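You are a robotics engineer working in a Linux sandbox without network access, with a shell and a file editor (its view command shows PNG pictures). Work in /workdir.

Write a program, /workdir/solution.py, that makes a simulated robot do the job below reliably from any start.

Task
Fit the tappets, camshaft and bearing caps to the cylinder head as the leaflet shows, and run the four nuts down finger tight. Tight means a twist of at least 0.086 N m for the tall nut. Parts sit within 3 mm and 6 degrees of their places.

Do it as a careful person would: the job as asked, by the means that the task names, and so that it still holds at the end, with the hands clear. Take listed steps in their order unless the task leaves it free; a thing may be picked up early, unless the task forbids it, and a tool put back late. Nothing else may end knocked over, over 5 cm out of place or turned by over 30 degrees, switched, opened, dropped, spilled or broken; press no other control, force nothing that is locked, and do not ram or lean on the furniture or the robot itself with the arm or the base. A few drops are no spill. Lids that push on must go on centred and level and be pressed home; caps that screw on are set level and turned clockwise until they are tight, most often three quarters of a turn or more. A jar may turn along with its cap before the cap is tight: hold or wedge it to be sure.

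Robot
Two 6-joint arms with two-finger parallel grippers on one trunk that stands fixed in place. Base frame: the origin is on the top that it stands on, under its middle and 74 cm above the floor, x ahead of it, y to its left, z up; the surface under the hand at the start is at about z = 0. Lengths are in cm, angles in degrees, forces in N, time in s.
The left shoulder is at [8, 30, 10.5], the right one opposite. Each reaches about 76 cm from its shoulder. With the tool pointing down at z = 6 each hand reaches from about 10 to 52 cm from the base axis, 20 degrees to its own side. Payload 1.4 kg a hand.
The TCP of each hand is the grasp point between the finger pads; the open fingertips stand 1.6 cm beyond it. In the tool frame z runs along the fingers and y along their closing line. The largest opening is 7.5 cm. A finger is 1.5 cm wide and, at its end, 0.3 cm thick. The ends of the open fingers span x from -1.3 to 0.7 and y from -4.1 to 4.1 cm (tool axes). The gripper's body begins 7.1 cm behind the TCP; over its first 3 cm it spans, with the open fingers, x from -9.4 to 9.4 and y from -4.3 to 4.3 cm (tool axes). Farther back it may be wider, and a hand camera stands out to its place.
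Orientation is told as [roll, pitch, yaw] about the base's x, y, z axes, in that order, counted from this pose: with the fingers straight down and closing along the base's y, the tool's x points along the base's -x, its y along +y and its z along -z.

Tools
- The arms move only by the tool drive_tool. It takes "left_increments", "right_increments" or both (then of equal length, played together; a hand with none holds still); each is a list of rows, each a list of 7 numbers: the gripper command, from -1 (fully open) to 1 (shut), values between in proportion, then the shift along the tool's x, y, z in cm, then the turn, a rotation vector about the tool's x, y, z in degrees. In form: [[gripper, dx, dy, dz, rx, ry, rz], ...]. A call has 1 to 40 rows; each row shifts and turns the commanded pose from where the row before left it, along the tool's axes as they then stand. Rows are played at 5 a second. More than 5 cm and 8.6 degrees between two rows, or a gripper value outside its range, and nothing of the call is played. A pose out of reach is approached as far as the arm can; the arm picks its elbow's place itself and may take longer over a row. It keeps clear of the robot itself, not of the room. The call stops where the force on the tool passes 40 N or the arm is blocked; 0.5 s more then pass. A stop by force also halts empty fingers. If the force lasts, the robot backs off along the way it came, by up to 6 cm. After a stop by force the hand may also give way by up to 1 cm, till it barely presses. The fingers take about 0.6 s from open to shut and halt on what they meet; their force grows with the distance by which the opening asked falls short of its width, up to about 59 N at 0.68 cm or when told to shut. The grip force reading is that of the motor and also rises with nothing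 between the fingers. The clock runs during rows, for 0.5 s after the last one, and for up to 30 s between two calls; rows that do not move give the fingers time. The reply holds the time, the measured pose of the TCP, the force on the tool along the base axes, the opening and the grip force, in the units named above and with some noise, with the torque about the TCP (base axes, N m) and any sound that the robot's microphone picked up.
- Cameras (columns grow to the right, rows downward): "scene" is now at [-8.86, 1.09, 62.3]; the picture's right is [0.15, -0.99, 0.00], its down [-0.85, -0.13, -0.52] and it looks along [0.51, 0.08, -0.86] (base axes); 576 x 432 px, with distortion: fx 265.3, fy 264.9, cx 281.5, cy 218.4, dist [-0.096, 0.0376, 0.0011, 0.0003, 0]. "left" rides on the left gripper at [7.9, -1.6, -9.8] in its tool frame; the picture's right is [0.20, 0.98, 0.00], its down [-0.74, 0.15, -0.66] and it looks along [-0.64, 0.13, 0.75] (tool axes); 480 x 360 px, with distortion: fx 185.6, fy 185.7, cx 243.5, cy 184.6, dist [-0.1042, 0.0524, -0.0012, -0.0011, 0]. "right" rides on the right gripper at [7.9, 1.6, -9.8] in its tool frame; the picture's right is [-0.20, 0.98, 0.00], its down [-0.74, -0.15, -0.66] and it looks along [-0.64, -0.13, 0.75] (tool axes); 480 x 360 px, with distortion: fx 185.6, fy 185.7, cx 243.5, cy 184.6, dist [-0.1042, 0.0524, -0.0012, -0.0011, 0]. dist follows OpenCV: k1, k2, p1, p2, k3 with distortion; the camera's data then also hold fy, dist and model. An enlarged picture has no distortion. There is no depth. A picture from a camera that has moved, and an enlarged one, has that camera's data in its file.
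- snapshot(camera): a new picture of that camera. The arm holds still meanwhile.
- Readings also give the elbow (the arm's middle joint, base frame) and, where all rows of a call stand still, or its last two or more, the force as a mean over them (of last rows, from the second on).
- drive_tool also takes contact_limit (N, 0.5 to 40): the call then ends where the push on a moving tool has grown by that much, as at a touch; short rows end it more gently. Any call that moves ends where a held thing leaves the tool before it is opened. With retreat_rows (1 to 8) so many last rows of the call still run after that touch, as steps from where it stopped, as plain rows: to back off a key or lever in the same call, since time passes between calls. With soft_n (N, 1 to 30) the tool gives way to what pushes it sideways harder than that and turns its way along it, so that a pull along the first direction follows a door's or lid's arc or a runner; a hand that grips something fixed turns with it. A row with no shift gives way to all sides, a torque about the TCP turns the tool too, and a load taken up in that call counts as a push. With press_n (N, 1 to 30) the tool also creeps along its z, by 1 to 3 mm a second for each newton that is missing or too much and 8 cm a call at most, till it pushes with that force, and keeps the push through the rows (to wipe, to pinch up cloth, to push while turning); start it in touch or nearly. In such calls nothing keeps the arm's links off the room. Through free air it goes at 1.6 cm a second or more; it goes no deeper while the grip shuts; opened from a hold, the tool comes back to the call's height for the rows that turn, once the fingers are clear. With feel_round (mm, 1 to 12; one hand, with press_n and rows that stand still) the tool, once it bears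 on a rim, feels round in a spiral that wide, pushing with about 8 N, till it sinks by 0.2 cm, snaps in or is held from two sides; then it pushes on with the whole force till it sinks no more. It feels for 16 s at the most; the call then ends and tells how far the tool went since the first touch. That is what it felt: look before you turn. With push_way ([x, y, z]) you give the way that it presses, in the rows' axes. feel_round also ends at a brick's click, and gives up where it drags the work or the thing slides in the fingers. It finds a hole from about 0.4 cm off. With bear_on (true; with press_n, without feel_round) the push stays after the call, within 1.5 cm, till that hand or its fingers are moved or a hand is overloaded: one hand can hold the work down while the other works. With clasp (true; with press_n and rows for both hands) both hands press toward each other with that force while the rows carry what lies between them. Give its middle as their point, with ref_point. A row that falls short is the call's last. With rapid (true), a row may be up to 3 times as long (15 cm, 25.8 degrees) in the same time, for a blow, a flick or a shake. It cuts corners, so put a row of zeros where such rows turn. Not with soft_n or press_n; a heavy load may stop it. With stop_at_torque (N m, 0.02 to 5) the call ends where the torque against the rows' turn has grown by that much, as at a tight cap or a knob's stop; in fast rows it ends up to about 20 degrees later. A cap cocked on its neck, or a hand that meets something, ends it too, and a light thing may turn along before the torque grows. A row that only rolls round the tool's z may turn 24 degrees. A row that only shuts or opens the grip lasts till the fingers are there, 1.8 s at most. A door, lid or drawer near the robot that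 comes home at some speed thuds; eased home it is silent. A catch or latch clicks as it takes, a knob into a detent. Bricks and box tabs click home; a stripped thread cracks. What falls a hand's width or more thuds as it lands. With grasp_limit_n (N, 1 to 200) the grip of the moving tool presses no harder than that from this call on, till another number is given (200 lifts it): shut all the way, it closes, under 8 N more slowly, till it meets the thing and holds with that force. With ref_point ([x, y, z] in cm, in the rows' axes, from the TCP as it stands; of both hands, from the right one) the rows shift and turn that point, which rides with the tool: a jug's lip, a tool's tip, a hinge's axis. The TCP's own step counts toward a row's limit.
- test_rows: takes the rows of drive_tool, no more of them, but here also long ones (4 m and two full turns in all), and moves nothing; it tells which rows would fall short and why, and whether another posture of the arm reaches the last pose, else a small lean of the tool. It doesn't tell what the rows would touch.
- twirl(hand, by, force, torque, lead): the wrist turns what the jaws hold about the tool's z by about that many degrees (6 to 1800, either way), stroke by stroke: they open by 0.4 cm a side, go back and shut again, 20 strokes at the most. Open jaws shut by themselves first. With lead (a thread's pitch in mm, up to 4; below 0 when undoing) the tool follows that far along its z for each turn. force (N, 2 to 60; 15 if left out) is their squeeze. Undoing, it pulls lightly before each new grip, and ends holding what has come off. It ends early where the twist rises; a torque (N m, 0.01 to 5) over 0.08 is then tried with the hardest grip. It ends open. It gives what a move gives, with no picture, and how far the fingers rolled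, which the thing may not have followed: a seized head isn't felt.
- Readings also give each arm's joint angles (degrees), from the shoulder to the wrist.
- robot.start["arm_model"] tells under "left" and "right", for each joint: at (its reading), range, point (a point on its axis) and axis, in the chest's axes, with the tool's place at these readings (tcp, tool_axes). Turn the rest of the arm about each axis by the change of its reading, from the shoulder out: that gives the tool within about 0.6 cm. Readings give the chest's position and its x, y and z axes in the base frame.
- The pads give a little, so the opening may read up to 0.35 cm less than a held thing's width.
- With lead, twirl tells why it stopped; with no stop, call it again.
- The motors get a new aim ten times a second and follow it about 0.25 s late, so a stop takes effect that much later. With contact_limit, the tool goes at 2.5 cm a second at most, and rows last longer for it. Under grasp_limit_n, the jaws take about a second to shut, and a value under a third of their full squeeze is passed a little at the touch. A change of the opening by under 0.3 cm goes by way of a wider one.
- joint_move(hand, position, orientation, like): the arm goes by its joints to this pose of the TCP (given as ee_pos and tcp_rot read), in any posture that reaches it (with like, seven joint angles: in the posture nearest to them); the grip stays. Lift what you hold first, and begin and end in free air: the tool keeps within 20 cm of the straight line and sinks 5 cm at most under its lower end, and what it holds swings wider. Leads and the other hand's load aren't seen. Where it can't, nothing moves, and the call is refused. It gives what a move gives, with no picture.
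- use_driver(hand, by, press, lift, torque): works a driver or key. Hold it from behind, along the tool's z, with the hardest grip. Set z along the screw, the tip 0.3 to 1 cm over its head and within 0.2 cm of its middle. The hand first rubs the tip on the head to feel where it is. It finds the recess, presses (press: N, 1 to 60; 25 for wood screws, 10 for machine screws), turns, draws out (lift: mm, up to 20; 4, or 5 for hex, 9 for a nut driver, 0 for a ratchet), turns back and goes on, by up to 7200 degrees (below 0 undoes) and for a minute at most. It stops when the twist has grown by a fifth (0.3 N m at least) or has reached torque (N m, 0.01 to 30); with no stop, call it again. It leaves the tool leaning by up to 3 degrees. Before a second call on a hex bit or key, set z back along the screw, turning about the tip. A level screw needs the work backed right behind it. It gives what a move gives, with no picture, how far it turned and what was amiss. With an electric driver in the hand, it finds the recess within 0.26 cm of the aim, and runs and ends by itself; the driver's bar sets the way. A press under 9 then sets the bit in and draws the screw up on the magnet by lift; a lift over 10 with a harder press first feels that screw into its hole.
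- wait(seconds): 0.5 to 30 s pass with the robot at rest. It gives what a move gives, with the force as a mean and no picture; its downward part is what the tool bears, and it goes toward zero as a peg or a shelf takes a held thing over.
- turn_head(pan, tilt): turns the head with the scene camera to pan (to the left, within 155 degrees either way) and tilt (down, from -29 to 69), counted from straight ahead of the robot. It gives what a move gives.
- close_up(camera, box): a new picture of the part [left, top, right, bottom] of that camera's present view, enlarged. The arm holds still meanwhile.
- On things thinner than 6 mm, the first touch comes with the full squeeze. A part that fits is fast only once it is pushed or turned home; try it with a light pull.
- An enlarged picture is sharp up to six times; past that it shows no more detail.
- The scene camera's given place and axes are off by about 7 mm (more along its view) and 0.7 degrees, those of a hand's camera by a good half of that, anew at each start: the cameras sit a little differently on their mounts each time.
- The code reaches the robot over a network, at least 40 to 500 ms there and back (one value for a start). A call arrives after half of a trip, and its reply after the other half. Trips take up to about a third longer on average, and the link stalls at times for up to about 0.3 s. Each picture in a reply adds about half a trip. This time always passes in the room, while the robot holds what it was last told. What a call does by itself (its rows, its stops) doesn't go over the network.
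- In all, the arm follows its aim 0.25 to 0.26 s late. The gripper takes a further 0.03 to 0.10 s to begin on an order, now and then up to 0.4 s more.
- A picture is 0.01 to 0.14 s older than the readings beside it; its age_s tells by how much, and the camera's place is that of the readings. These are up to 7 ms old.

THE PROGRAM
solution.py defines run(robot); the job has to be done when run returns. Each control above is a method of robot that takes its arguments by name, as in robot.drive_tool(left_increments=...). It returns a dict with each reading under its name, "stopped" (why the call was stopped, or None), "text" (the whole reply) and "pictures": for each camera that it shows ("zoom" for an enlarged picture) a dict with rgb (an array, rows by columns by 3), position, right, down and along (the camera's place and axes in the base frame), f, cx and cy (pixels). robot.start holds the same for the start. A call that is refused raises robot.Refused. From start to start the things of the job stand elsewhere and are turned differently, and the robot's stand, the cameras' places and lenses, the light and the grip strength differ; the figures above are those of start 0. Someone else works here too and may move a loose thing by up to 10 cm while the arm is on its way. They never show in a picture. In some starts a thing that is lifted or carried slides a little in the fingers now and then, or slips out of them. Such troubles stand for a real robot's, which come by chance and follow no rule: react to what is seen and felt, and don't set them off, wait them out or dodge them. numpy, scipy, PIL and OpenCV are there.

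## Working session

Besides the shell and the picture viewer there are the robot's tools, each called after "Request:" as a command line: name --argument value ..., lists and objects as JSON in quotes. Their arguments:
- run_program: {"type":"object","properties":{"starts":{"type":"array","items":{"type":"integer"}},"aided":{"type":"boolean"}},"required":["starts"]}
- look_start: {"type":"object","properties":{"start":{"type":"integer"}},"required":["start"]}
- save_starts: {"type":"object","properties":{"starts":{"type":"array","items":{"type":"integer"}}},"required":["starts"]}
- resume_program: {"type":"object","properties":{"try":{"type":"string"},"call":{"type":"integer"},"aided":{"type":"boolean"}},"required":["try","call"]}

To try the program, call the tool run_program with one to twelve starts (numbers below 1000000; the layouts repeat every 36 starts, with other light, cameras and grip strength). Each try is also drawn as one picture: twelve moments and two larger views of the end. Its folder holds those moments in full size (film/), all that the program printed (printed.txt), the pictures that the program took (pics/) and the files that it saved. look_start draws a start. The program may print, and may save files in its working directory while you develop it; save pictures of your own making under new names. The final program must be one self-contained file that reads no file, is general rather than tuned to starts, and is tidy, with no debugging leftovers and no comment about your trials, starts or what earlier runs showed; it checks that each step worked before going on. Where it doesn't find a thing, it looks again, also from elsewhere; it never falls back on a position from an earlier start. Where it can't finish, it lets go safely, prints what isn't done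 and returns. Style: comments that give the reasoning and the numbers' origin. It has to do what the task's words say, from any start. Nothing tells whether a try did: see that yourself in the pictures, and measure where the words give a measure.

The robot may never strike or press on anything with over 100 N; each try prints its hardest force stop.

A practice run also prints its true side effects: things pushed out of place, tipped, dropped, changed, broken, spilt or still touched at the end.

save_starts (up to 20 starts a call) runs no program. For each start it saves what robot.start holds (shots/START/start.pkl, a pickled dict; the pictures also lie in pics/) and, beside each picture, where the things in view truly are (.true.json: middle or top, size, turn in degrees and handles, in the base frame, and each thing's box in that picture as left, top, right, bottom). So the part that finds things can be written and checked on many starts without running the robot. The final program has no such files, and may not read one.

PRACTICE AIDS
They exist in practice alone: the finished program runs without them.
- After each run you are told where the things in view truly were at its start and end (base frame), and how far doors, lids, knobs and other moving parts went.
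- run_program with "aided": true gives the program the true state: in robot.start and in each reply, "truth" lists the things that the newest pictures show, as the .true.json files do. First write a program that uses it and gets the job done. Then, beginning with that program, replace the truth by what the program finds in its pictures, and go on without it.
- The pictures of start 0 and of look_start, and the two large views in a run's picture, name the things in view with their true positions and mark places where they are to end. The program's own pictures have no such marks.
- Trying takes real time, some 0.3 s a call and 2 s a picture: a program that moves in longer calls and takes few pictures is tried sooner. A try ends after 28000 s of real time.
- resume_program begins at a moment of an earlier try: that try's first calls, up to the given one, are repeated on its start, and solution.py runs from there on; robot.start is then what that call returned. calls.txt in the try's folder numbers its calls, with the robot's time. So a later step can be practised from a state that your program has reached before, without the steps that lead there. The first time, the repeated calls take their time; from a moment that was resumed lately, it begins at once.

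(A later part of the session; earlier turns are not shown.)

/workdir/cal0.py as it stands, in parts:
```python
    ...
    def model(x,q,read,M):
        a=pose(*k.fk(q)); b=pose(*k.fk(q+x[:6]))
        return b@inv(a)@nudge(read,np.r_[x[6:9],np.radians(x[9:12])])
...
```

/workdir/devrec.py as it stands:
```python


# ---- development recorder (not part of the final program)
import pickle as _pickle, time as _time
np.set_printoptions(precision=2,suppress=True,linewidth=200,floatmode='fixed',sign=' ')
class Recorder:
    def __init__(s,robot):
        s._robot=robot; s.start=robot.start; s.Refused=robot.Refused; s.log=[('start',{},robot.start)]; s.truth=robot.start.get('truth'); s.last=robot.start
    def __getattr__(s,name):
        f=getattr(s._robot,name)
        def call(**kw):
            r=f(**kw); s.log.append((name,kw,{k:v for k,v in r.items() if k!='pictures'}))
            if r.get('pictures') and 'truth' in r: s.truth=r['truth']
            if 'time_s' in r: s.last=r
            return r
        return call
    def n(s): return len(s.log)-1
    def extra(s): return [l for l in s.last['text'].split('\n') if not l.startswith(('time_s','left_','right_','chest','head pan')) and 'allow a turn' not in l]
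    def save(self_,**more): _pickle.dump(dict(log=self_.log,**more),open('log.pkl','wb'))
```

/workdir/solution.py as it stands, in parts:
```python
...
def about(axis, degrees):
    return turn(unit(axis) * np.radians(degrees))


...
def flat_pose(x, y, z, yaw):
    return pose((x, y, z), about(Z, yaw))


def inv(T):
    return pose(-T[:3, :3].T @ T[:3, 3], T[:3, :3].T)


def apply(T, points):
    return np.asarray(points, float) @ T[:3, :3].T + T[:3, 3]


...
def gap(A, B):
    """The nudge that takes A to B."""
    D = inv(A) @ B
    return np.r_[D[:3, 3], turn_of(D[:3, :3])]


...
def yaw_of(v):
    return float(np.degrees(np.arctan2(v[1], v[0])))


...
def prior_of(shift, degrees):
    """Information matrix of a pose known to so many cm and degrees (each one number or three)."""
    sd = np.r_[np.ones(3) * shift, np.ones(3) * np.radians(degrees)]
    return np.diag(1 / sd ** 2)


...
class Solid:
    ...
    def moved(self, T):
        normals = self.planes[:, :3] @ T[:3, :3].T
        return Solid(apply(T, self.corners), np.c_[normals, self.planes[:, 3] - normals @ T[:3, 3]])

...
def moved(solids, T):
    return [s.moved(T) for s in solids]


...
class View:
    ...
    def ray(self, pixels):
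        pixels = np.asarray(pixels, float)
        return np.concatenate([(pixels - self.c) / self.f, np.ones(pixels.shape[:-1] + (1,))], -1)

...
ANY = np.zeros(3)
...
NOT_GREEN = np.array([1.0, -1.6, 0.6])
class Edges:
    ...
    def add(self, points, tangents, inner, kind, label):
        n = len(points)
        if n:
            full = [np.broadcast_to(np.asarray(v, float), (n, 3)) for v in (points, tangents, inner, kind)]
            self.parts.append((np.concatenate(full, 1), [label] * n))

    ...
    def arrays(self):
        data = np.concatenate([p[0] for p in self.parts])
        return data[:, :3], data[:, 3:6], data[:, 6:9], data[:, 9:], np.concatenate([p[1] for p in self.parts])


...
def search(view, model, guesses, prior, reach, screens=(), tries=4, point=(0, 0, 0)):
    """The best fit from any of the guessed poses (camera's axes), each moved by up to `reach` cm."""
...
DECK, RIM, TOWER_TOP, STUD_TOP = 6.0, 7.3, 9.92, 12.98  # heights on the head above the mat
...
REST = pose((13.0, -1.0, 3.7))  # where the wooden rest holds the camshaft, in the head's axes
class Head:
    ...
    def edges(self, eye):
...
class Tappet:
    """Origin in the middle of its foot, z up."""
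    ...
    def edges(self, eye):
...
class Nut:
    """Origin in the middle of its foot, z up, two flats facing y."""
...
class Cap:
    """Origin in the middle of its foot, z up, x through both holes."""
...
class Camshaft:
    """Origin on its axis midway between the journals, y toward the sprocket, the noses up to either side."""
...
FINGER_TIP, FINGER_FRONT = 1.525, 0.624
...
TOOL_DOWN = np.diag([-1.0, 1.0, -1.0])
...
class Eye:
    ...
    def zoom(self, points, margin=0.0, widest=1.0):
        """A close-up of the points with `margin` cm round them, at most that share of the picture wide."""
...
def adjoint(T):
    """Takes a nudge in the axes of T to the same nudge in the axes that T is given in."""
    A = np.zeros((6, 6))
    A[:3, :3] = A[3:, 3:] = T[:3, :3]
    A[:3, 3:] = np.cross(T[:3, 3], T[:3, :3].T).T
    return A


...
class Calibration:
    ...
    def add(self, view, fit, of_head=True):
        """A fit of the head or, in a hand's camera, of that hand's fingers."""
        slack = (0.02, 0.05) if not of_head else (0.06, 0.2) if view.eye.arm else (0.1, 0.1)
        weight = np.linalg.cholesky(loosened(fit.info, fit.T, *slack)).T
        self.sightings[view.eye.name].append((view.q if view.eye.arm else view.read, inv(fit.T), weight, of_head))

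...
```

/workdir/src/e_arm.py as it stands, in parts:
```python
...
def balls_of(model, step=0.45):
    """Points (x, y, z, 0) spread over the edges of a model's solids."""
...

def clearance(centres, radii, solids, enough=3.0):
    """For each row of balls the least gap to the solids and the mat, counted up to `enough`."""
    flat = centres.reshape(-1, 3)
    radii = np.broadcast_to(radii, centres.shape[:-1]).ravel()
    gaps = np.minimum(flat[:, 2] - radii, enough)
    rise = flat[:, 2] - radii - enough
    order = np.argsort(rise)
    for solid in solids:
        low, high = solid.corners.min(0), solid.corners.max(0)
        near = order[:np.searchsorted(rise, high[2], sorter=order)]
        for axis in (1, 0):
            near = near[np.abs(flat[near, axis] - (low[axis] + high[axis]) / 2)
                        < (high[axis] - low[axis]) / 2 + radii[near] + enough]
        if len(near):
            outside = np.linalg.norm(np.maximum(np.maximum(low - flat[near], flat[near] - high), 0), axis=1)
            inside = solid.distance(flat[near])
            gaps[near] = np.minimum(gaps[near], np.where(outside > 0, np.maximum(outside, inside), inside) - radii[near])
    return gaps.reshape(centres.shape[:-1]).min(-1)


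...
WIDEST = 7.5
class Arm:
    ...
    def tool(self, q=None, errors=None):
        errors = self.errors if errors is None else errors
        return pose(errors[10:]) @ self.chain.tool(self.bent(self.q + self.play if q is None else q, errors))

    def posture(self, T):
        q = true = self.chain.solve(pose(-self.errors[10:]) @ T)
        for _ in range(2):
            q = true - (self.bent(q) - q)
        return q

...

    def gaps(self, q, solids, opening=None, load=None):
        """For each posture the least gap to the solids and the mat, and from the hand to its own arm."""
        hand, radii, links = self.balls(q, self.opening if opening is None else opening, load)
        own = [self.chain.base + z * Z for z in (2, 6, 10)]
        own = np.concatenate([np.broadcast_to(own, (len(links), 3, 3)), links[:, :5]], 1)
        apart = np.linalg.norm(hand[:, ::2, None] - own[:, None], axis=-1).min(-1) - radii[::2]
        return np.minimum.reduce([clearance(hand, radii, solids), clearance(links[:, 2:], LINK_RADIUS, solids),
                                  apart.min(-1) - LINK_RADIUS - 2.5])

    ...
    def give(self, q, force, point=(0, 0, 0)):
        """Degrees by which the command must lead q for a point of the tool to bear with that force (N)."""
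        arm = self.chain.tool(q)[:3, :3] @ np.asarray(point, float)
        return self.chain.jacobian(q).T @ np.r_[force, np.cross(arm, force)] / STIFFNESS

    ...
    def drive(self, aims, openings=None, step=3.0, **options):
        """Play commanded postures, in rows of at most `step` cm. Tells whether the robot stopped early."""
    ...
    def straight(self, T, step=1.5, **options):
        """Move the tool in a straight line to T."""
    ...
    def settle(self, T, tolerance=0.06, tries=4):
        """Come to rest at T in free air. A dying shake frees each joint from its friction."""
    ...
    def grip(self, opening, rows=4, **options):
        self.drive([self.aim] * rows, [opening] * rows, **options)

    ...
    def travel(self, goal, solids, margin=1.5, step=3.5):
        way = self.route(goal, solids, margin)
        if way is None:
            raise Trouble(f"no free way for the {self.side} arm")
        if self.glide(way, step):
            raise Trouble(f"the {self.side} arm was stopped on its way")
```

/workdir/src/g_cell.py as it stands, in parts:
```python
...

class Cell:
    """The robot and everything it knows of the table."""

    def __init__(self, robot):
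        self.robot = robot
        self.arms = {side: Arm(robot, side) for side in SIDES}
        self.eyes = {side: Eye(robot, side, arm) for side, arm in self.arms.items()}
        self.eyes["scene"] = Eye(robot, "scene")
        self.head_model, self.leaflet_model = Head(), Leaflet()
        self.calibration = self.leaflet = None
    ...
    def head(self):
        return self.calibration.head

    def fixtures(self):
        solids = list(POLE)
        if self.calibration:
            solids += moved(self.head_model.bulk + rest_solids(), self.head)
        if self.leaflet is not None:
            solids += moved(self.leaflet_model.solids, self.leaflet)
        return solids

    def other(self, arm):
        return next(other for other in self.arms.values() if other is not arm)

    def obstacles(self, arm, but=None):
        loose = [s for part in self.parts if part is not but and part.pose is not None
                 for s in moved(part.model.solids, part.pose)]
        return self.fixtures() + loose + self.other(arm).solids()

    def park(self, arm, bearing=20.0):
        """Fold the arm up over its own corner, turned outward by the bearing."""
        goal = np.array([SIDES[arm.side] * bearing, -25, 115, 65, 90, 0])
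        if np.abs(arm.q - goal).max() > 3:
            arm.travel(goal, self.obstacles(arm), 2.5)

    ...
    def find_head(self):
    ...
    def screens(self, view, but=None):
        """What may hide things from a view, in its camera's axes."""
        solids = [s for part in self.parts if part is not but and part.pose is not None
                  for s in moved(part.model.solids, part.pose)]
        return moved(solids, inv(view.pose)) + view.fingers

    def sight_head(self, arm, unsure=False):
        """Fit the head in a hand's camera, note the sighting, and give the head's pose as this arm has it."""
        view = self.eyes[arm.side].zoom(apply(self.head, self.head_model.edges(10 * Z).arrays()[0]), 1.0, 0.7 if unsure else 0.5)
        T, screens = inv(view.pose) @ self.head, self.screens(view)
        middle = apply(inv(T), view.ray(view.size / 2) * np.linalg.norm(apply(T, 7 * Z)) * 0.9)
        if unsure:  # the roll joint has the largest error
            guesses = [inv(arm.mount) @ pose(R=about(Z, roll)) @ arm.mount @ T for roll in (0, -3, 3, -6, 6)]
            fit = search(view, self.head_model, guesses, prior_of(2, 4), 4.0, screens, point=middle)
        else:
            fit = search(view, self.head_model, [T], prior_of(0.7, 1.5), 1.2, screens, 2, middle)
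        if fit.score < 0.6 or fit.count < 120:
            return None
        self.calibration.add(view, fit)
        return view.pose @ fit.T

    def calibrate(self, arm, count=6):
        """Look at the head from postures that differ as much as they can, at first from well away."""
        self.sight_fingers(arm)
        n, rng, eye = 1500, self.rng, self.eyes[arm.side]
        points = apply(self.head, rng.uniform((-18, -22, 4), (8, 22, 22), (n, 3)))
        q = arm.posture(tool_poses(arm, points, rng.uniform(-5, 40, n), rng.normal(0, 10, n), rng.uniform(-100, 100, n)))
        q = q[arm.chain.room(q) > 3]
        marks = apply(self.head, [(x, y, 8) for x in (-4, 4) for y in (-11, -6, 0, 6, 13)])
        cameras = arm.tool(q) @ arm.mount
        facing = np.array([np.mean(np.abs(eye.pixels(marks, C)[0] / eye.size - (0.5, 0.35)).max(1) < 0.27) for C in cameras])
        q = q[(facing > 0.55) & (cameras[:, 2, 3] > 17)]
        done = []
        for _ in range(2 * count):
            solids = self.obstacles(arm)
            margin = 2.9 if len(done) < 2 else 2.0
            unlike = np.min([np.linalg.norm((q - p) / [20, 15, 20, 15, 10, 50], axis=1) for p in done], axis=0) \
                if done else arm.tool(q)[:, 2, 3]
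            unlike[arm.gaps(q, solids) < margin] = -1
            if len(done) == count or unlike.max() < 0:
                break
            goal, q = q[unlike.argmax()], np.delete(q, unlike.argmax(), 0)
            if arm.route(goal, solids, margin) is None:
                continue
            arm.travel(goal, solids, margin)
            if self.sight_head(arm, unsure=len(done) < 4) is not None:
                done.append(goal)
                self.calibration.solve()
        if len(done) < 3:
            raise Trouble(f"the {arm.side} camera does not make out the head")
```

```bash
cd /workdir && python3 - <<'EOF'
s=open('src/e_arm.py').read()
s=s.replace('''def clearance(centres, radii, solids, enough=3.0):
    """For each row of balls the least gap to the solids and the mat, counted up to `enough`."""''','''def clearance(centres, radii, solids, floor=0.0, enough=3.0):
    """For each row of balls the least gap to the solids and the level `floor`, counted up to `enough`."""''')
s=s.replace("gaps = np.minimum(flat[:, 2] - radii, enough)","gaps = np.minimum(flat[:, 2] - radii - floor, enough)")
s=s.replace("def gaps(self, q, solids, opening=None, load=None):","def gaps(self, q, solids, opening=None, load=None, floor=0.0):")
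s=s.replace("[clearance(hand, radii, solids), clearance","[clearance(hand, radii, solids, floor), clearance")
open('src/e_arm.py','w').write(s)
s=open('src/g_cell.py').read()
a=s.index('    def sight_head'); b=s.index('    def calibrate')
s=s[:a]+'''    def sight_head(self, arm, near=None, unsure=False):
        """Fit the head in a hand's camera, note the sighting, and give the head's pose as this arm has it."""
        eye = self.eyes[arm.side]
        if near is None:
            view = eye.zoom(apply(self.head, self.head_model.edges(10 * Z).arrays()[0]), 1.0, 0.7 if unsure else 0.5)
        else:
            view = eye.zoom(near, 7.0, 0.5)
        T, screens = inv(view.pose) @ self.head, self.screens(view)
        middle = apply(inv(T), view.ray(view.size / 2) * np.linalg.norm(apply(T, 7 * Z)) * 0.9)
        if unsure:  # the roll joint has the largest error
            guesses = [inv(arm.mount) @ pose(R=about(Z, roll)) @ arm.mount @ T for roll in (0, -3, 3, -6, 6)]
            fit = search(view, self.head_model, guesses, prior_of(2, 4), 4.0, screens, point=middle)
        else:
            fit = search(view, self.head_model, [T], prior_of(0.7, 1.5), 1.0, screens, 2, middle)
        self.shown(view, self.head_model, fit, screens)
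        if fit.score < 0.6 or fit.count < 100:
            return None
        self.calibration.add(view, fit)
        return view.pose @ fit.T

    def shown(self, view, model, fit, screens):
        pass

'''+s[b:]
s=s.replace('''        loose = [s for part in self.parts if part is not but and part.pose is not None
                 for s in moved(part.model.solids, part.pose)]
        return self.fixtures() + loose + self.other(arm).solids()''','''        loose = [s for part in self.parts if part is not but and not part.arm for s in part.solids()]
        return self.fixtures() + loose + self.other(arm).solids()''')
s=s.replace('''        solids = [s for part in self.parts if part is not but and part.pose is not None
                  for s in moved(part.model.solids, part.pose)]
''','''        solids = [s for part in self.parts if part is not but for s in part.solids()]
''')
s=s.replace('''class Cell:
''','''class Part:
    """A loose part: lying at `rests`, or held by `arm` at `held` in the tool's axes."""

    def __init__(self, model, rests):
        self.model, self.rests = model, rests
        self.arm = self.held = None
        self.fitted = False

    @property
    def pose(self):
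        return self.arm.tool() @ self.held if self.arm else self.rests

    def solids(self):
        return moved(self.model.solids, self.pose)


class Cell:
''')
open('src/g_cell.py','w').write(s)
EOF
cat > e7.py <<'EOF'


# ---- experiments
MODELS={'large bright tappet':Tappet('large tappet',1.45,1.2),'small black tappet':Tappet('small tappet',1.2,0.9),'tall nut':Nut(),'bearing cap':Cap(),'camshaft':Camshaft()}
def grasp(alpha,at):
    R=about(Y,-alpha)@TOOL_DOWN
    return pose(np.add(at,0.6*abs(np.sin(np.radians(alpha)))*Z)-R@[0.04,0,FINGER_TIP],R)
def up(T,h): return pose(h*Z)@T
class Exp(Cell):
    def __init__(s,robot):
        super().__init__(robot); s.fits=[]
    def shown(s,view,model,fit,screens):
        s.fits.append(dict(n=s.robot.n(),name=getattr(model,'name','head'),rgb=view.rgb.astype(np.uint8),f=view.f,c=view.c,pose=view.pose,T=fit.T,score=fit.score,count=fit.count,screens=[(x.corners,x.planes) for x in screens]))
    def setup(s,sides=('left','right'),count=4):
        for a in s.arms.values(): s.park(a)
        s.find_head(); s.leaflet=s.head@pose((30,0,0))
        for t in s.robot.truth+s.robot.log[4][2].get('truth',[]):
            pass
        seen=[]
        for _,_,r in s.robot.log:
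            for t in r.get('truth',[]):
                if t['name'] in MODELS and not any(np.allclose(t['centre'],c,atol=0.3) for c in seen):
                    seen.append(t['centre']); m=MODELS[t['name']]
                    T=s.head@REST if t['name']=='camshaft' else flat_pose(*t['centre'][:2],0,t['yaw']+(90 if m.name=='cap' else 90 if m.name=='nut' else 0))
                    s.parts.append(Part(m,T))
        for side in sides:
            s.calibrate(s.arms[side],count); s.park(s.arms[side])
        for p in s.parts:
            if p.model.name=='camshaft': p.rests=s.head@REST
        print('head',s.head[:3,3],[a.errors[:6] for a in s.arms.values()],s.robot.n())
    def near(s,x,y): return min(s.parts,key=lambda p:np.hypot(*(p.pose[:2,3]-(x,y))))
    def look(s,arm,part,reach,prior):
        view=s.eyes[arm.side].zoom(np.concatenate([x.corners for x in part.solids()]),reach+0.3)
        scr=s.screens(view,part); T=inv(view.pose)@part.pose
        fit=search(view,part.model,[T],prior,reach,scr,3,part.model.solids[0].middle); s.shown(view,part.model,fit,scr)
        g=gap(T,fit.T); print('  ',s.robot.n(),'look',part.model.name,'held' if part.arm else '','%.2f'%fit.score,fit.count,g[:3],np.degrees(g[3:]))
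        return view.pose@fit.T
    def say(s,arm,what,T=None):
        g=gap(T,arm.tool()) if T is not None else np.zeros(6)
        print('  ',s.robot.n(),what,arm.tool()[:3,3],'err',(arm.tool()-T)[:3,3] if T is not None else '',np.degrees(g[3:]),'F',arm.force,'M',arm.moment,'op',arm.opening,s.robot.last[arm.side+'_finger_force'],s.robot.extra())
    def pick(s,arm,part,g,width,yaw=None):
        m=part.model
        if yaw is not None: part.rests=flat_pose(*part.rests[:3,3],yaw)
        arm.grip(min(WIDEST,width+2.5),2)
        arm.travel(arm.posture(up(part.pose@g,4)),s.obstacles(arm))
        free=(1,1,0.001) if isinstance(m,Tappet) else (1,1,5)
        for h,reach in ((1.5,1.5),(0,0.5)):
            T=s.look(arm,part,reach,prior_of((1,1,0.2),free)); part.rests=flat_pose(*T[:3,3],yaw_of(T[:3,0]))
            arm.straight(up(part.pose@g,h))
            if h: arm.settle(up(part.pose@g,h),tries=1)
        s.say(arm,'down',part.pose@g)
        T=s.look(arm,part,0.5,prior_of((1,1,0.2),free))
        arm.grip(0,5); s.say(arm,'shut',part.pose@g)
        part.held=inv(arm.tool())@part.rests; part.arm=arm; part.held[1,3]=0
        arm.load=balls_of(m,0.8); arm.load[:,:3]=apply(part.held,arm.load[:,:3])
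        s.inhand(arm,part,g)
        arm.straight(up(arm.tool(),3)); s.say(arm,'lifted'); s.inhand(arm,part,g)
    def inhand(s,arm,part,g):
        A=adjoint(pose(R=part.held[:3,:3])); P=A.T@prior_of((0.3,0.1,0.3),(1,3,1))@A
        T=s.look(arm,part,0.4,P); part.held=inv(arm.tool())@T
        d=gap(g,inv(part.held)); print('      held vs planned',d[:3],np.degrees(d[3:]))
    def aim_at(s,arm,part,place):
        H=s.sight_head(arm,apply(s.head,place[:3,3]))
        if H is None: print('no head',s.fits[-1]['score'],s.fits[-1]['count']); H=s.head
        goal=s.head@place; goal[:3,3]=apply(H,place[:3,3])
        print('  ',s.robot.n(),'head seen %.2f'%s.fits[-1]['score'],s.fits[-1]['count'],goal[:3,3]-apply(s.head,place[:3,3]),'part off',part.pose[:3,3]-goal[:3,3],np.degrees(gap(goal,part.pose)[3:]))
        return goal@inv(part.held)
    def hover(s,arm,part,place,g,high=2.5):
        arm.travel(arm.posture(up(s.head@place@inv(part.held),high)),s.obstacles(arm),1.2)
        T=s.aim_at(arm,part,place); part.model.outline=ANY; s.inhand(arm,part,g); part.model.outline=NOT_GREEN
        for i in range(2):
            arm.straight(up(T,0.6)) if i==0 else None
            arm.settle(up(T,0.6),tries=3); s.say(arm,'hover',up(T,0.6)); T=s.aim_at(arm,part,place)
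        return T
    def let_go(s,arm,part,opening,rise=3):
        part.rests=part.pose; part.arm=None; arm.load=None
        arm.aim=arm.aim if abs(arm.aim-arm.q).max()<1 else arm.aim
        arm.grip(opening,3); s.say(arm,'open'); T=up(arm.tool(),rise); arm.straight(T); arm.settle(T,tries=1); s.say(arm,'away',T)
        s.eyes[arm.side].zoom(part.pose[:3,3],4); print('   truth',[(t['name'][:5],t['centre'],t['yaw'],t['tilt']) for t in s.robot.truth if np.linalg.norm(np.array(t['centre'])-part.pose[:3,3])<3])
EOF
cat > e8.py <<'EOF'
def run(robot):
    robot=Recorder(robot); c=Exp(robot)
    try:
        c.setup(('right',)); a=c.arms['right']
        for (x,y),by,alpha,yaw in (((40.4,-19.7),-2.4,15,70),((30.5,-31.6),-9.6,15,-10)):
            p=c.near(x,y); g=grasp(alpha,(0,0,1.5)); w=2*p.model.radius
            c.pick(a,p,g,w,10)
            place=flat_pose(0,by,RIM,yaw); T=c.hover(a,p,place,g)
            for k in range(3):
                a.straight(up(T,-0.6),0.4); c.say(a,'peck',T); c.aim_at(a,p,place)
                if a.tool()[2,3]-T[2,3]<-0.3: break
                if k<2: a.straight(up(T,0.5)); a.settle(up(T,0.5),tries=3); T=c.aim_at(a,p,place)
            else:
                a.drive([a.aim]*2,press_n=8,feel_round=3); c.say(a,'felt',T); a.aim=a.q+a.give(a.q,-10*Z); c.aim_at(a,p,place)
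            a.straight(up(T,-1.5),0.4); c.say(a,'seat',T); c.aim_at(a,p,place)
            c.let_go(a,p,w+0.7)
    finally:
        robot.save(fits=c.fits)
EOF
cat src/*.py devrec.py e7.py e8.py > solution.py
```

```text
(no output)
```

Request:
run_program --starts '[0]' --aided true

```text
start 0: the program ran to its end; ended at 167 s after 92 calls; force stops 0; side effects: none; picture: runs/010_start0/film.png
truly, at the start (base frame, cm): small black tappet middle [30.5, -31.6, 1.3], turned 115.0 degrees; large bright tappet middle [40.4, -19.7, 1.3], turned 8.0 degrees; small black tappet middle [45.5, 30.3, 1.3], turned -165.0 degrees; bearing cap middle [16.4, 13.5, 0.9], turned 9.0 degrees; bearing cap middle [44.7, -34.1, 0.9], turned -100.0 degrees; camshaft middle [44.0, 5.7, 3.7], turned -90.0 degrees; tall nut middle [33.2, 26.0, 0.7], turned 112.0 degrees; tall nut middle [21.5, 31.1, 0.7], turned -91.0 degrees; tall nut middle [37.2, -14.6, 0.7], turned -3.0 degrees; tall nut middle [17.3, -1.7, 0.7], turned 81.0 degrees; leaflet middle [61.8, 1.2, 13.3], turned -87.0 degrees
truly, at the end (base frame, cm): small black tappet middle [31.0, -4.3, 7.3], turned 95.0 degrees; large bright tappet middle [31.0, 2.9, 7.3], turned 58.0 degrees; large bright tappet middle [22.6, 41.3, 1.3], turned -161.0 degrees; small black tappet middle [45.5, 30.3, 1.3], turned -165.0 degrees; bearing cap middle [16.4, 13.5, 0.9], turned 9.0 degrees; bearing cap middle [44.7, -34.1, 0.9], turned -100.0 degrees; camshaft middle [44.0, 5.7, 3.7], turned -90.0 degrees; tall nut middle [33.2, 26.0, 0.7], turned 112.0 degrees; tall nut middle [21.5, 31.1, 0.7], turned -91.0 degrees; tall nut middle [37.2, -14.6, 0.7], turned -3.0 degrees; tall nut middle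 [17.3, -1.7, 0.7], turned 81.0 degrees; leaflet middle [61.8, 1.2, 13.3], turned -87.0 degrees
2.64] err [ 1.06  1.29 -0.52] [ 0.83 -4.74 -0.71] F [-5.90 -7.50 -5.50] M [ 0.05 -0.04  0.07] op 3.6 0.1 []
   truth [('large', [31.0, 2.9, 7.3], 58.0, 0)]
   63 look small tappet  0.55 112 [-0.35 -0.15 -0.14] [-0.17 -0.07 -0.00]
   66 look small tappet  0.51 112 [-0.01  0.04  0.01] [ 0.06  0.02  0.00]
   67 down [ 29.73 -31.76   2.81] err [-0.09  0.07 -0.19] [-0.30  0.17  0.12] F [ 1.50  1.90  2.30] M [ 0.10  0.08  0.03] op 4.9 0.1 []
   68 look small tappet  0.51 112 [-0.04 -0.04 -0.01] [-0.07  0.24  0.00]
   69 shut [ 29.66 -31.83   2.65] err [-0.16 -0.00 -0.36] [-0.13  0.66  0.14] F [-0.50 -0.70  2.20] M [ 0.07  0.07  0.04] op 2.24 59.3 []
   70 look small tappet held 0.57 72 [-0.03  0.01 -0.01] [-0.28  0.17  0.00]
      held vs planned [ 0.22 -0.03  0.30] [-0.40  0.48  0.21]
   71 lifted [ 29.55 -31.83   5.48] err  [ 0.00  0.00  0.00] F [ 0.70  0.90 -1.80] M [-0.01 -0.03  0.01] op 2.24 59.6 []
   72 look small tappet held 0.56 72 [-0.02  0.00  0.01] [-0.05  0.13  0.00]
      held vs planned [ 0.21 -0.04  0.31] [-0.44  0.36  0.22]
   74 head seen 0.85 220 [-0.05 -0.04 -0.04] part off [-0.07  0.13  2.25] [-0.30  0.64  0.15]
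   75 look small tappet held 0.62 73 [ 0.14 -0.02 -0.08] [-0.24 -0.43 -0.00]
      held vs planned [ 0.31 -0.03  0.20] [-0.68  0.79  0.28]
   79 hover [30.21 -4.43 10.55] err [-0.01 -0.06 -0.10] [ 0.28  0.12  0.08] F [ 1.00  2.00 -0.60] M [-0.01  0.03  0.02] op 2.24 59.0 []
   80 head seen 0.85 196 [-0.12  0.01  0.04] part off [ 0.17 -0.18  0.37] [-0.60 -0.24 -0.15]
   83 hover [30.03 -4.29 10.73] err [ 0.00  0.01 -0.08] [ 0.19  0.01 -0.18] F [ 1.30  0.80  0.00] M [-0.01  0.03  0.03] op 2.24 59.2 []
   84 head seen 0.83 193 [-0.12  0.04  0.05] part off [-0.01 -0.04  0.55] [-0.29  0.05  0.13]
   85 peck [30.11 -4.28  9.56] err [ 0.08 -0.01 -0.65] [-0.03 -0.34 -0.11] F [ 2.80  2.70  1.40] M [-0.01  0.02  0.01] op 2.24 58.8 []
   86 head seen 0.82 155 [-0.06  0.05 -0.04] part off [ 0.03 -0.02 -0.55] [-0.11 -0.28  0.11]
   87 seat [30.12 -4.27  9.06] err [ 0.09  0.00 -1.16] [-0.09 -0.39 -0.09] F [ 3.40  3.50  5.50] M [-0.09  0.09  0.01] op 2.24 59.3 []
   88 head seen 0.83 143 [-0.06  0.05 -0.07] part off [ 0.03 -0.02 -1.04] [ 0.02 -0.36  0.11]
   89 open [30.11 -4.29  9.06] err  [ 0.00  0.00  0.00] F [ 3.20  2.80  2.90] M [-0.12  0.01  0.00] op 3.15 0.2 []
   91 away [30.19 -4.34 12.14] err [ 0.08 -0.06  0.09] [-0.11 -0.26  0.08] F [ 1.90  3.10  2.10] M [-0.09  0.00 -0.01] op 3.15 0.0 []
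   truth [('small', [31.0, -4.3, 7.3], 95.0, 0)]
```

```bash
cd /workdir && ls && wc -l src/*.py e7.py e8.py dev.py devrec.py && cat runs/010_start0/printed.txt
```

```text
ba0.py
cal0.py
conv.py
cs0.py
dev.py
devrec.py
e1.py
e2.py
e3.py
e4.py
e5.py
e6.py
e7.py
e8.py
explib.py
fing0.py
fing1.py
fing2.py
fric0.py
headfit.py
hf2.py
kin0.py
mont.py
parfit.py
pics
runs
shots
solution.py
src
start0
t0.py
t1.py
t2.py
t3.py
t4.py
t5.py
t6.py
t7.py
v
  127 src/a_geom.py
  259 src/b_vision.py
  218 src/c_models.py
  104 src/d_chain.py
  258 src/e_arm.py
  129 src/f_eyes.py
  197 src/g_cell.py
   79 e7.py
   18 e8.py
   48 dev.py
   19 devrec.py
 1456 total
head [ 30.68   5.22   0.00] [array([ 0.00,  0.00,  0.00,  0.00,  0.00,  0.00]), array([ 0.01, -0.12,  0.04,  1.10, -1.38,  4.74])] 15
   18 look large tappet  0.64 111 [-0.30 -0.06 -0.31] [ 0.04  0.63  0.00]
   21 look large tappet  0.59 111 [-0.05  0.09  0.01] [-0.02  0.30 -0.00]
   22 down [ 39.67 -19.84   2.88] err [-0.03 -0.05  0.05] [ 0.04 -0.06  0.22] F [ 0.60 -0.30  4.70] M [-0.01  0.10  0.05] op 5.39 0.1 []
   23 look large tappet  0.50 111 [ 0.03 -0.00 -0.04] [-0.07  0.10  0.00]
   24 shut [ 39.71 -19.81   2.78] err [ 0.01 -0.02 -0.06] [ 0.00 -0.05  0.38] F [-0.70 -1.00  2.90] M [-0.01  0.01 -0.03] op 2.76 58.4 []
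   25 look large tappet held 0.55 79 [ 0.04  0.01  0.13] [-0.24 -0.64 -0.00]
      held vs planned [ 0.05 -0.02  0.18] [-0.23  0.60  0.44]
   26 lifted [ 39.47 -19.87   5.43] err  [ 0.00  0.00  0.00] F [-0.70  0.00 -3.80] M [ 0.02 -0.09 -0.01] op 2.76 59.0 []
   27 look large tappet held 0.52 81 [-0.04  0.01 -0.15] [ 0.12  0.89  0.00]
      held vs planned [ 0.02 -0.02  0.04] [-0.12 -0.29  0.41]
   29 head seen 0.84 322 [-0.04  0.06 -0.00] part off [ 0.06 -0.11  2.42] [-0.06  0.23  0.09]
   30 look large tappet held 0.57 79 [ 0.24  0.00  0.04] [ 0.68 -2.16 -0.01]
      held vs planned [ 0.15  0.01  0.02] [ 0.55  1.87  0.23]
   34 hover [ 30.50   2.28  11.10] err [-0.06 -0.25  0.11] [-0.17  0.25 -0.14] F [ 0.00 -0.30 -0.60] M [-0.02 -0.01  0.01] op 0.0 44.7 []
   35 head seen 0.81 336 [ 0.07 -0.01  0.01] part off [-0.04  0.04  0.74] [ 0.66 -1.94  0.12]
   37 hover [ 30.62   2.37  10.92] err [ 0.03  0.01 -0.07] [ 0.16  0.13  0.05] F [-5.20 -7.20 -3.90] M [ 0.08 -0.02 -0.01] op 0.0 45.0 []
   38 head seen 0.81 337 [ 0.04 -0.00  0.02] part off [ 0.10 -0.01  0.58] [-0.26  0.10 -0.15]
   39 peck [ 30.67   2.46  10.20] err [ 0.12  0.10 -0.20] [ 0.27 -0.36  0.07] F [ 4.70  6.50  6.00] M [-0.12  0.06  0.01] op 0.0 45.2 []
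   40 head seen 0.80 328 [ 0.04  0.01  0.01] part off [ 0.17  0.10 -0.16] [-0.38 -0.46 -0.15]
   43 head seen 0.81 336 [-0.01  0.03  0.03] part off [ 0.10 -0.07  0.51] [-0.18 -0.12 -0.19]
   44 peck [ 30.63   2.46  10.17] err [ 0.12  0.07 -0.25] [ 0.19 -0.35  0.16] F [ 3.30  3.80  4.80] M [-0.07  0.09  0.04] op 0.0 45.3 []
   45 head seen 0.80 328 [-0.06  0.08 -0.00] part off [ 0.19  0.08 -0.16] [-0.23 -0.43 -0.18]
   50 head seen 0.81 337 [ 0.08 -0.02  0.03] part off [ 0.04  0.09  0.60] [-0.09 -0.12 -0.18]
   51 peck [ 30.54   2.35  10.20] err [-0.06  0.01 -0.21] [ 0.01 -0.26 -0.11] F [ 2.10  3.50  2.60] M [-0.08  0.02 -0.07] op 0.0 45.4 []
   52 head seen 0.81 322 [ 0.09 -0.00 -0.00] part off [ 0.01  0.03 -0.16] [-0.18 -0.31  0.08]
   53 felt [ 30.60   2.40  10.03] err [ 0.01  0.06 -0.38] [ 1.57 -1.36  0.29] F [-0.80 -2.10 13.10] M [-0.16  0.15  0.05] op 0.0 45.8 ['the right tool went since the first touch: [0.02, 0.03, -0.01]']
   54 head seen 0.82 330 [ 0.06 -0.02 -0.16] part off [ 0.14  0.10 -0.18] [-1.61 -1.35 -0.61]
   55 seat [ 30.57   2.44  10.07] err [-0.03  0.10 -0.34] [ 0.40 -2.32 -0.51] F [-2.70 -1.60  9.90] M [-0.14  0.03 -0.06] op 0.0 45.1 []
   56 head seen 0.81 330 [ 0.03  0.07 -0.10] part off [ 0.13  0.13 -0.15] [-0.61 -2.31  0.41]
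   57 open [ 31.66   2.37  10.16] err  [ 0.00  0.00  0.00] F [-2.90 -5.80  6.80] M [-0.09  0.18 -0.03] op 3.6 0.1 []
   59 away [ 32.71   3.65  12.64] err [ 1.06  1.29 -0.52] [ 0.83 -4.74 -0.71] F [-5.90 -7.50 -5.50] M [ 0.05 -0.04  0.07] op 3.6 0.1 []
   truth [('large', [31.0, 2.9, 7.3], 58.0, 0)]
   63 look small tappet  0.55 112 [-0.35 -0.15 -0.14] [-0.17 -0.07 -0.00]
   66 look small tappet  0.51 112 [-0.01  0.04  0.01] [ 0.06  0.02  0.00]
   67 down [ 29.73 -31.76   2.81] err [-0.09  0.07 -0.19] [-0.30  0.17  0.12] F [ 1.50  1.90  2.30] M [ 0.10  0.08  0.03] op 4.9 0.1 []
   68 look small tappet  0.51 112 [-0.04 -0.04 -0.01] [-0.07  0.24  0.00]
   69 shut [ 29.66 -31.83   2.65] err [-0.16 -0.00 -0.36] [-0.13  0.66  0.14] F [-0.50 -0.70  2.20] M [ 0.07  0.07  0.04] op 2.24 59.3 []
   70 look small tappet held 0.57 72 [-0.03  0.01 -0.01] [-0.28  0.17  0.00]
      held vs planned [ 0.22 -0.03  0.30] [-0.40  0.48  0.21]
   71 lifted [ 29.55 -31.83   5.48] err  [ 0.00  0.00  0.00] F [ 0.70  0.90 -1.80] M [-0.01 -0.03  0.01] op 2.24 59.6 []
   72 look small tappet held 0.56 72 [-0.02  0.00  0.01] [-0.05  0.13  0.00]
      held vs planned [ 0.21 -0.04  0.31] [-0.44  0.36  0.22]
   74 head seen 0.85 220 [-0.05 -0.04 -0.04] part off [-0.07  0.13  2.25] [-0.30  0.64  0.15]
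   75 look small tappet held 0.62 73 [ 0.14 -0.02 -0.08] [-0.24 -0.43 -0.00]
      held vs planned [ 0.31 -0.03  0.20] [-0.68  0.79  0.28]
   79 hover [30.21 -4.43 10.55] err [-0.01 -0.06 -0.10] [ 0.28  0.12  0.08] F [ 1.00  2.00 -0.60] M [-0.01  0.03  0.02] op 2.24 59.0 []
   80 head seen 0.85 196 [-0.12  0.01  0.04] part off [ 0.17 -0.18  0.37] [-0.60 -0.24 -0.15]
   83 hover [30.03 -4.29 10.73] err [ 0.00  0.01 -0.08] [ 0.19  0.01 -0.18] F [ 1.30  0.80  0.00] M [-0.01  0.03  0.03] op 2.24 59.2 []
   84 head seen 0.83 193 [-0.12  0.04  0.05] part off [-0.01 -0.04  0.55] [-0.29  0.05  0.13]
   85 peck [30.11 -4.28  9.56] err [ 0.08 -0.01 -0.65] [-0.03 -0.34 -0.11] F [ 2.80  2.70  1.40] M [-0.01  0.02  0.01] op 2.24 58.8 []
   86 head seen 0.82 155 [-0.06  0.05 -0.04] part off [ 0.03 -0.02 -0.55] [-0.11 -0.28  0.11]
   87 seat [30.12 -4.27  9.06] err [ 0.09  0.00 -1.16] [-0.09 -0.39 -0.09] F [ 3.40  3.50  5.50] M [-0.09  0.09  0.01] op 2.24 59.3 []
   88 head seen 0.83 143 [-0.06  0.05 -0.07] part off [ 0.03 -0.02 -1.04] [ 0.02 -0.36  0.11]
   89 open [30.11 -4.29  9.06] err  [ 0.00  0.00  0.00] F [ 3.20  2.80  2.90] M [-0.12  0.01  0.00] op 3.15 0.2 []
   91 away [30.19 -4.34 12.14] err [ 0.08 -0.06  0.09] [-0.11 -0.26  0.08] F [ 1.90  3.10  2.10] M [-0.09  0.00 -0.01] op 3.15 0.0 []
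   truth [('small', [31.0, -4.3, 7.3], 95.0, 0)]
```

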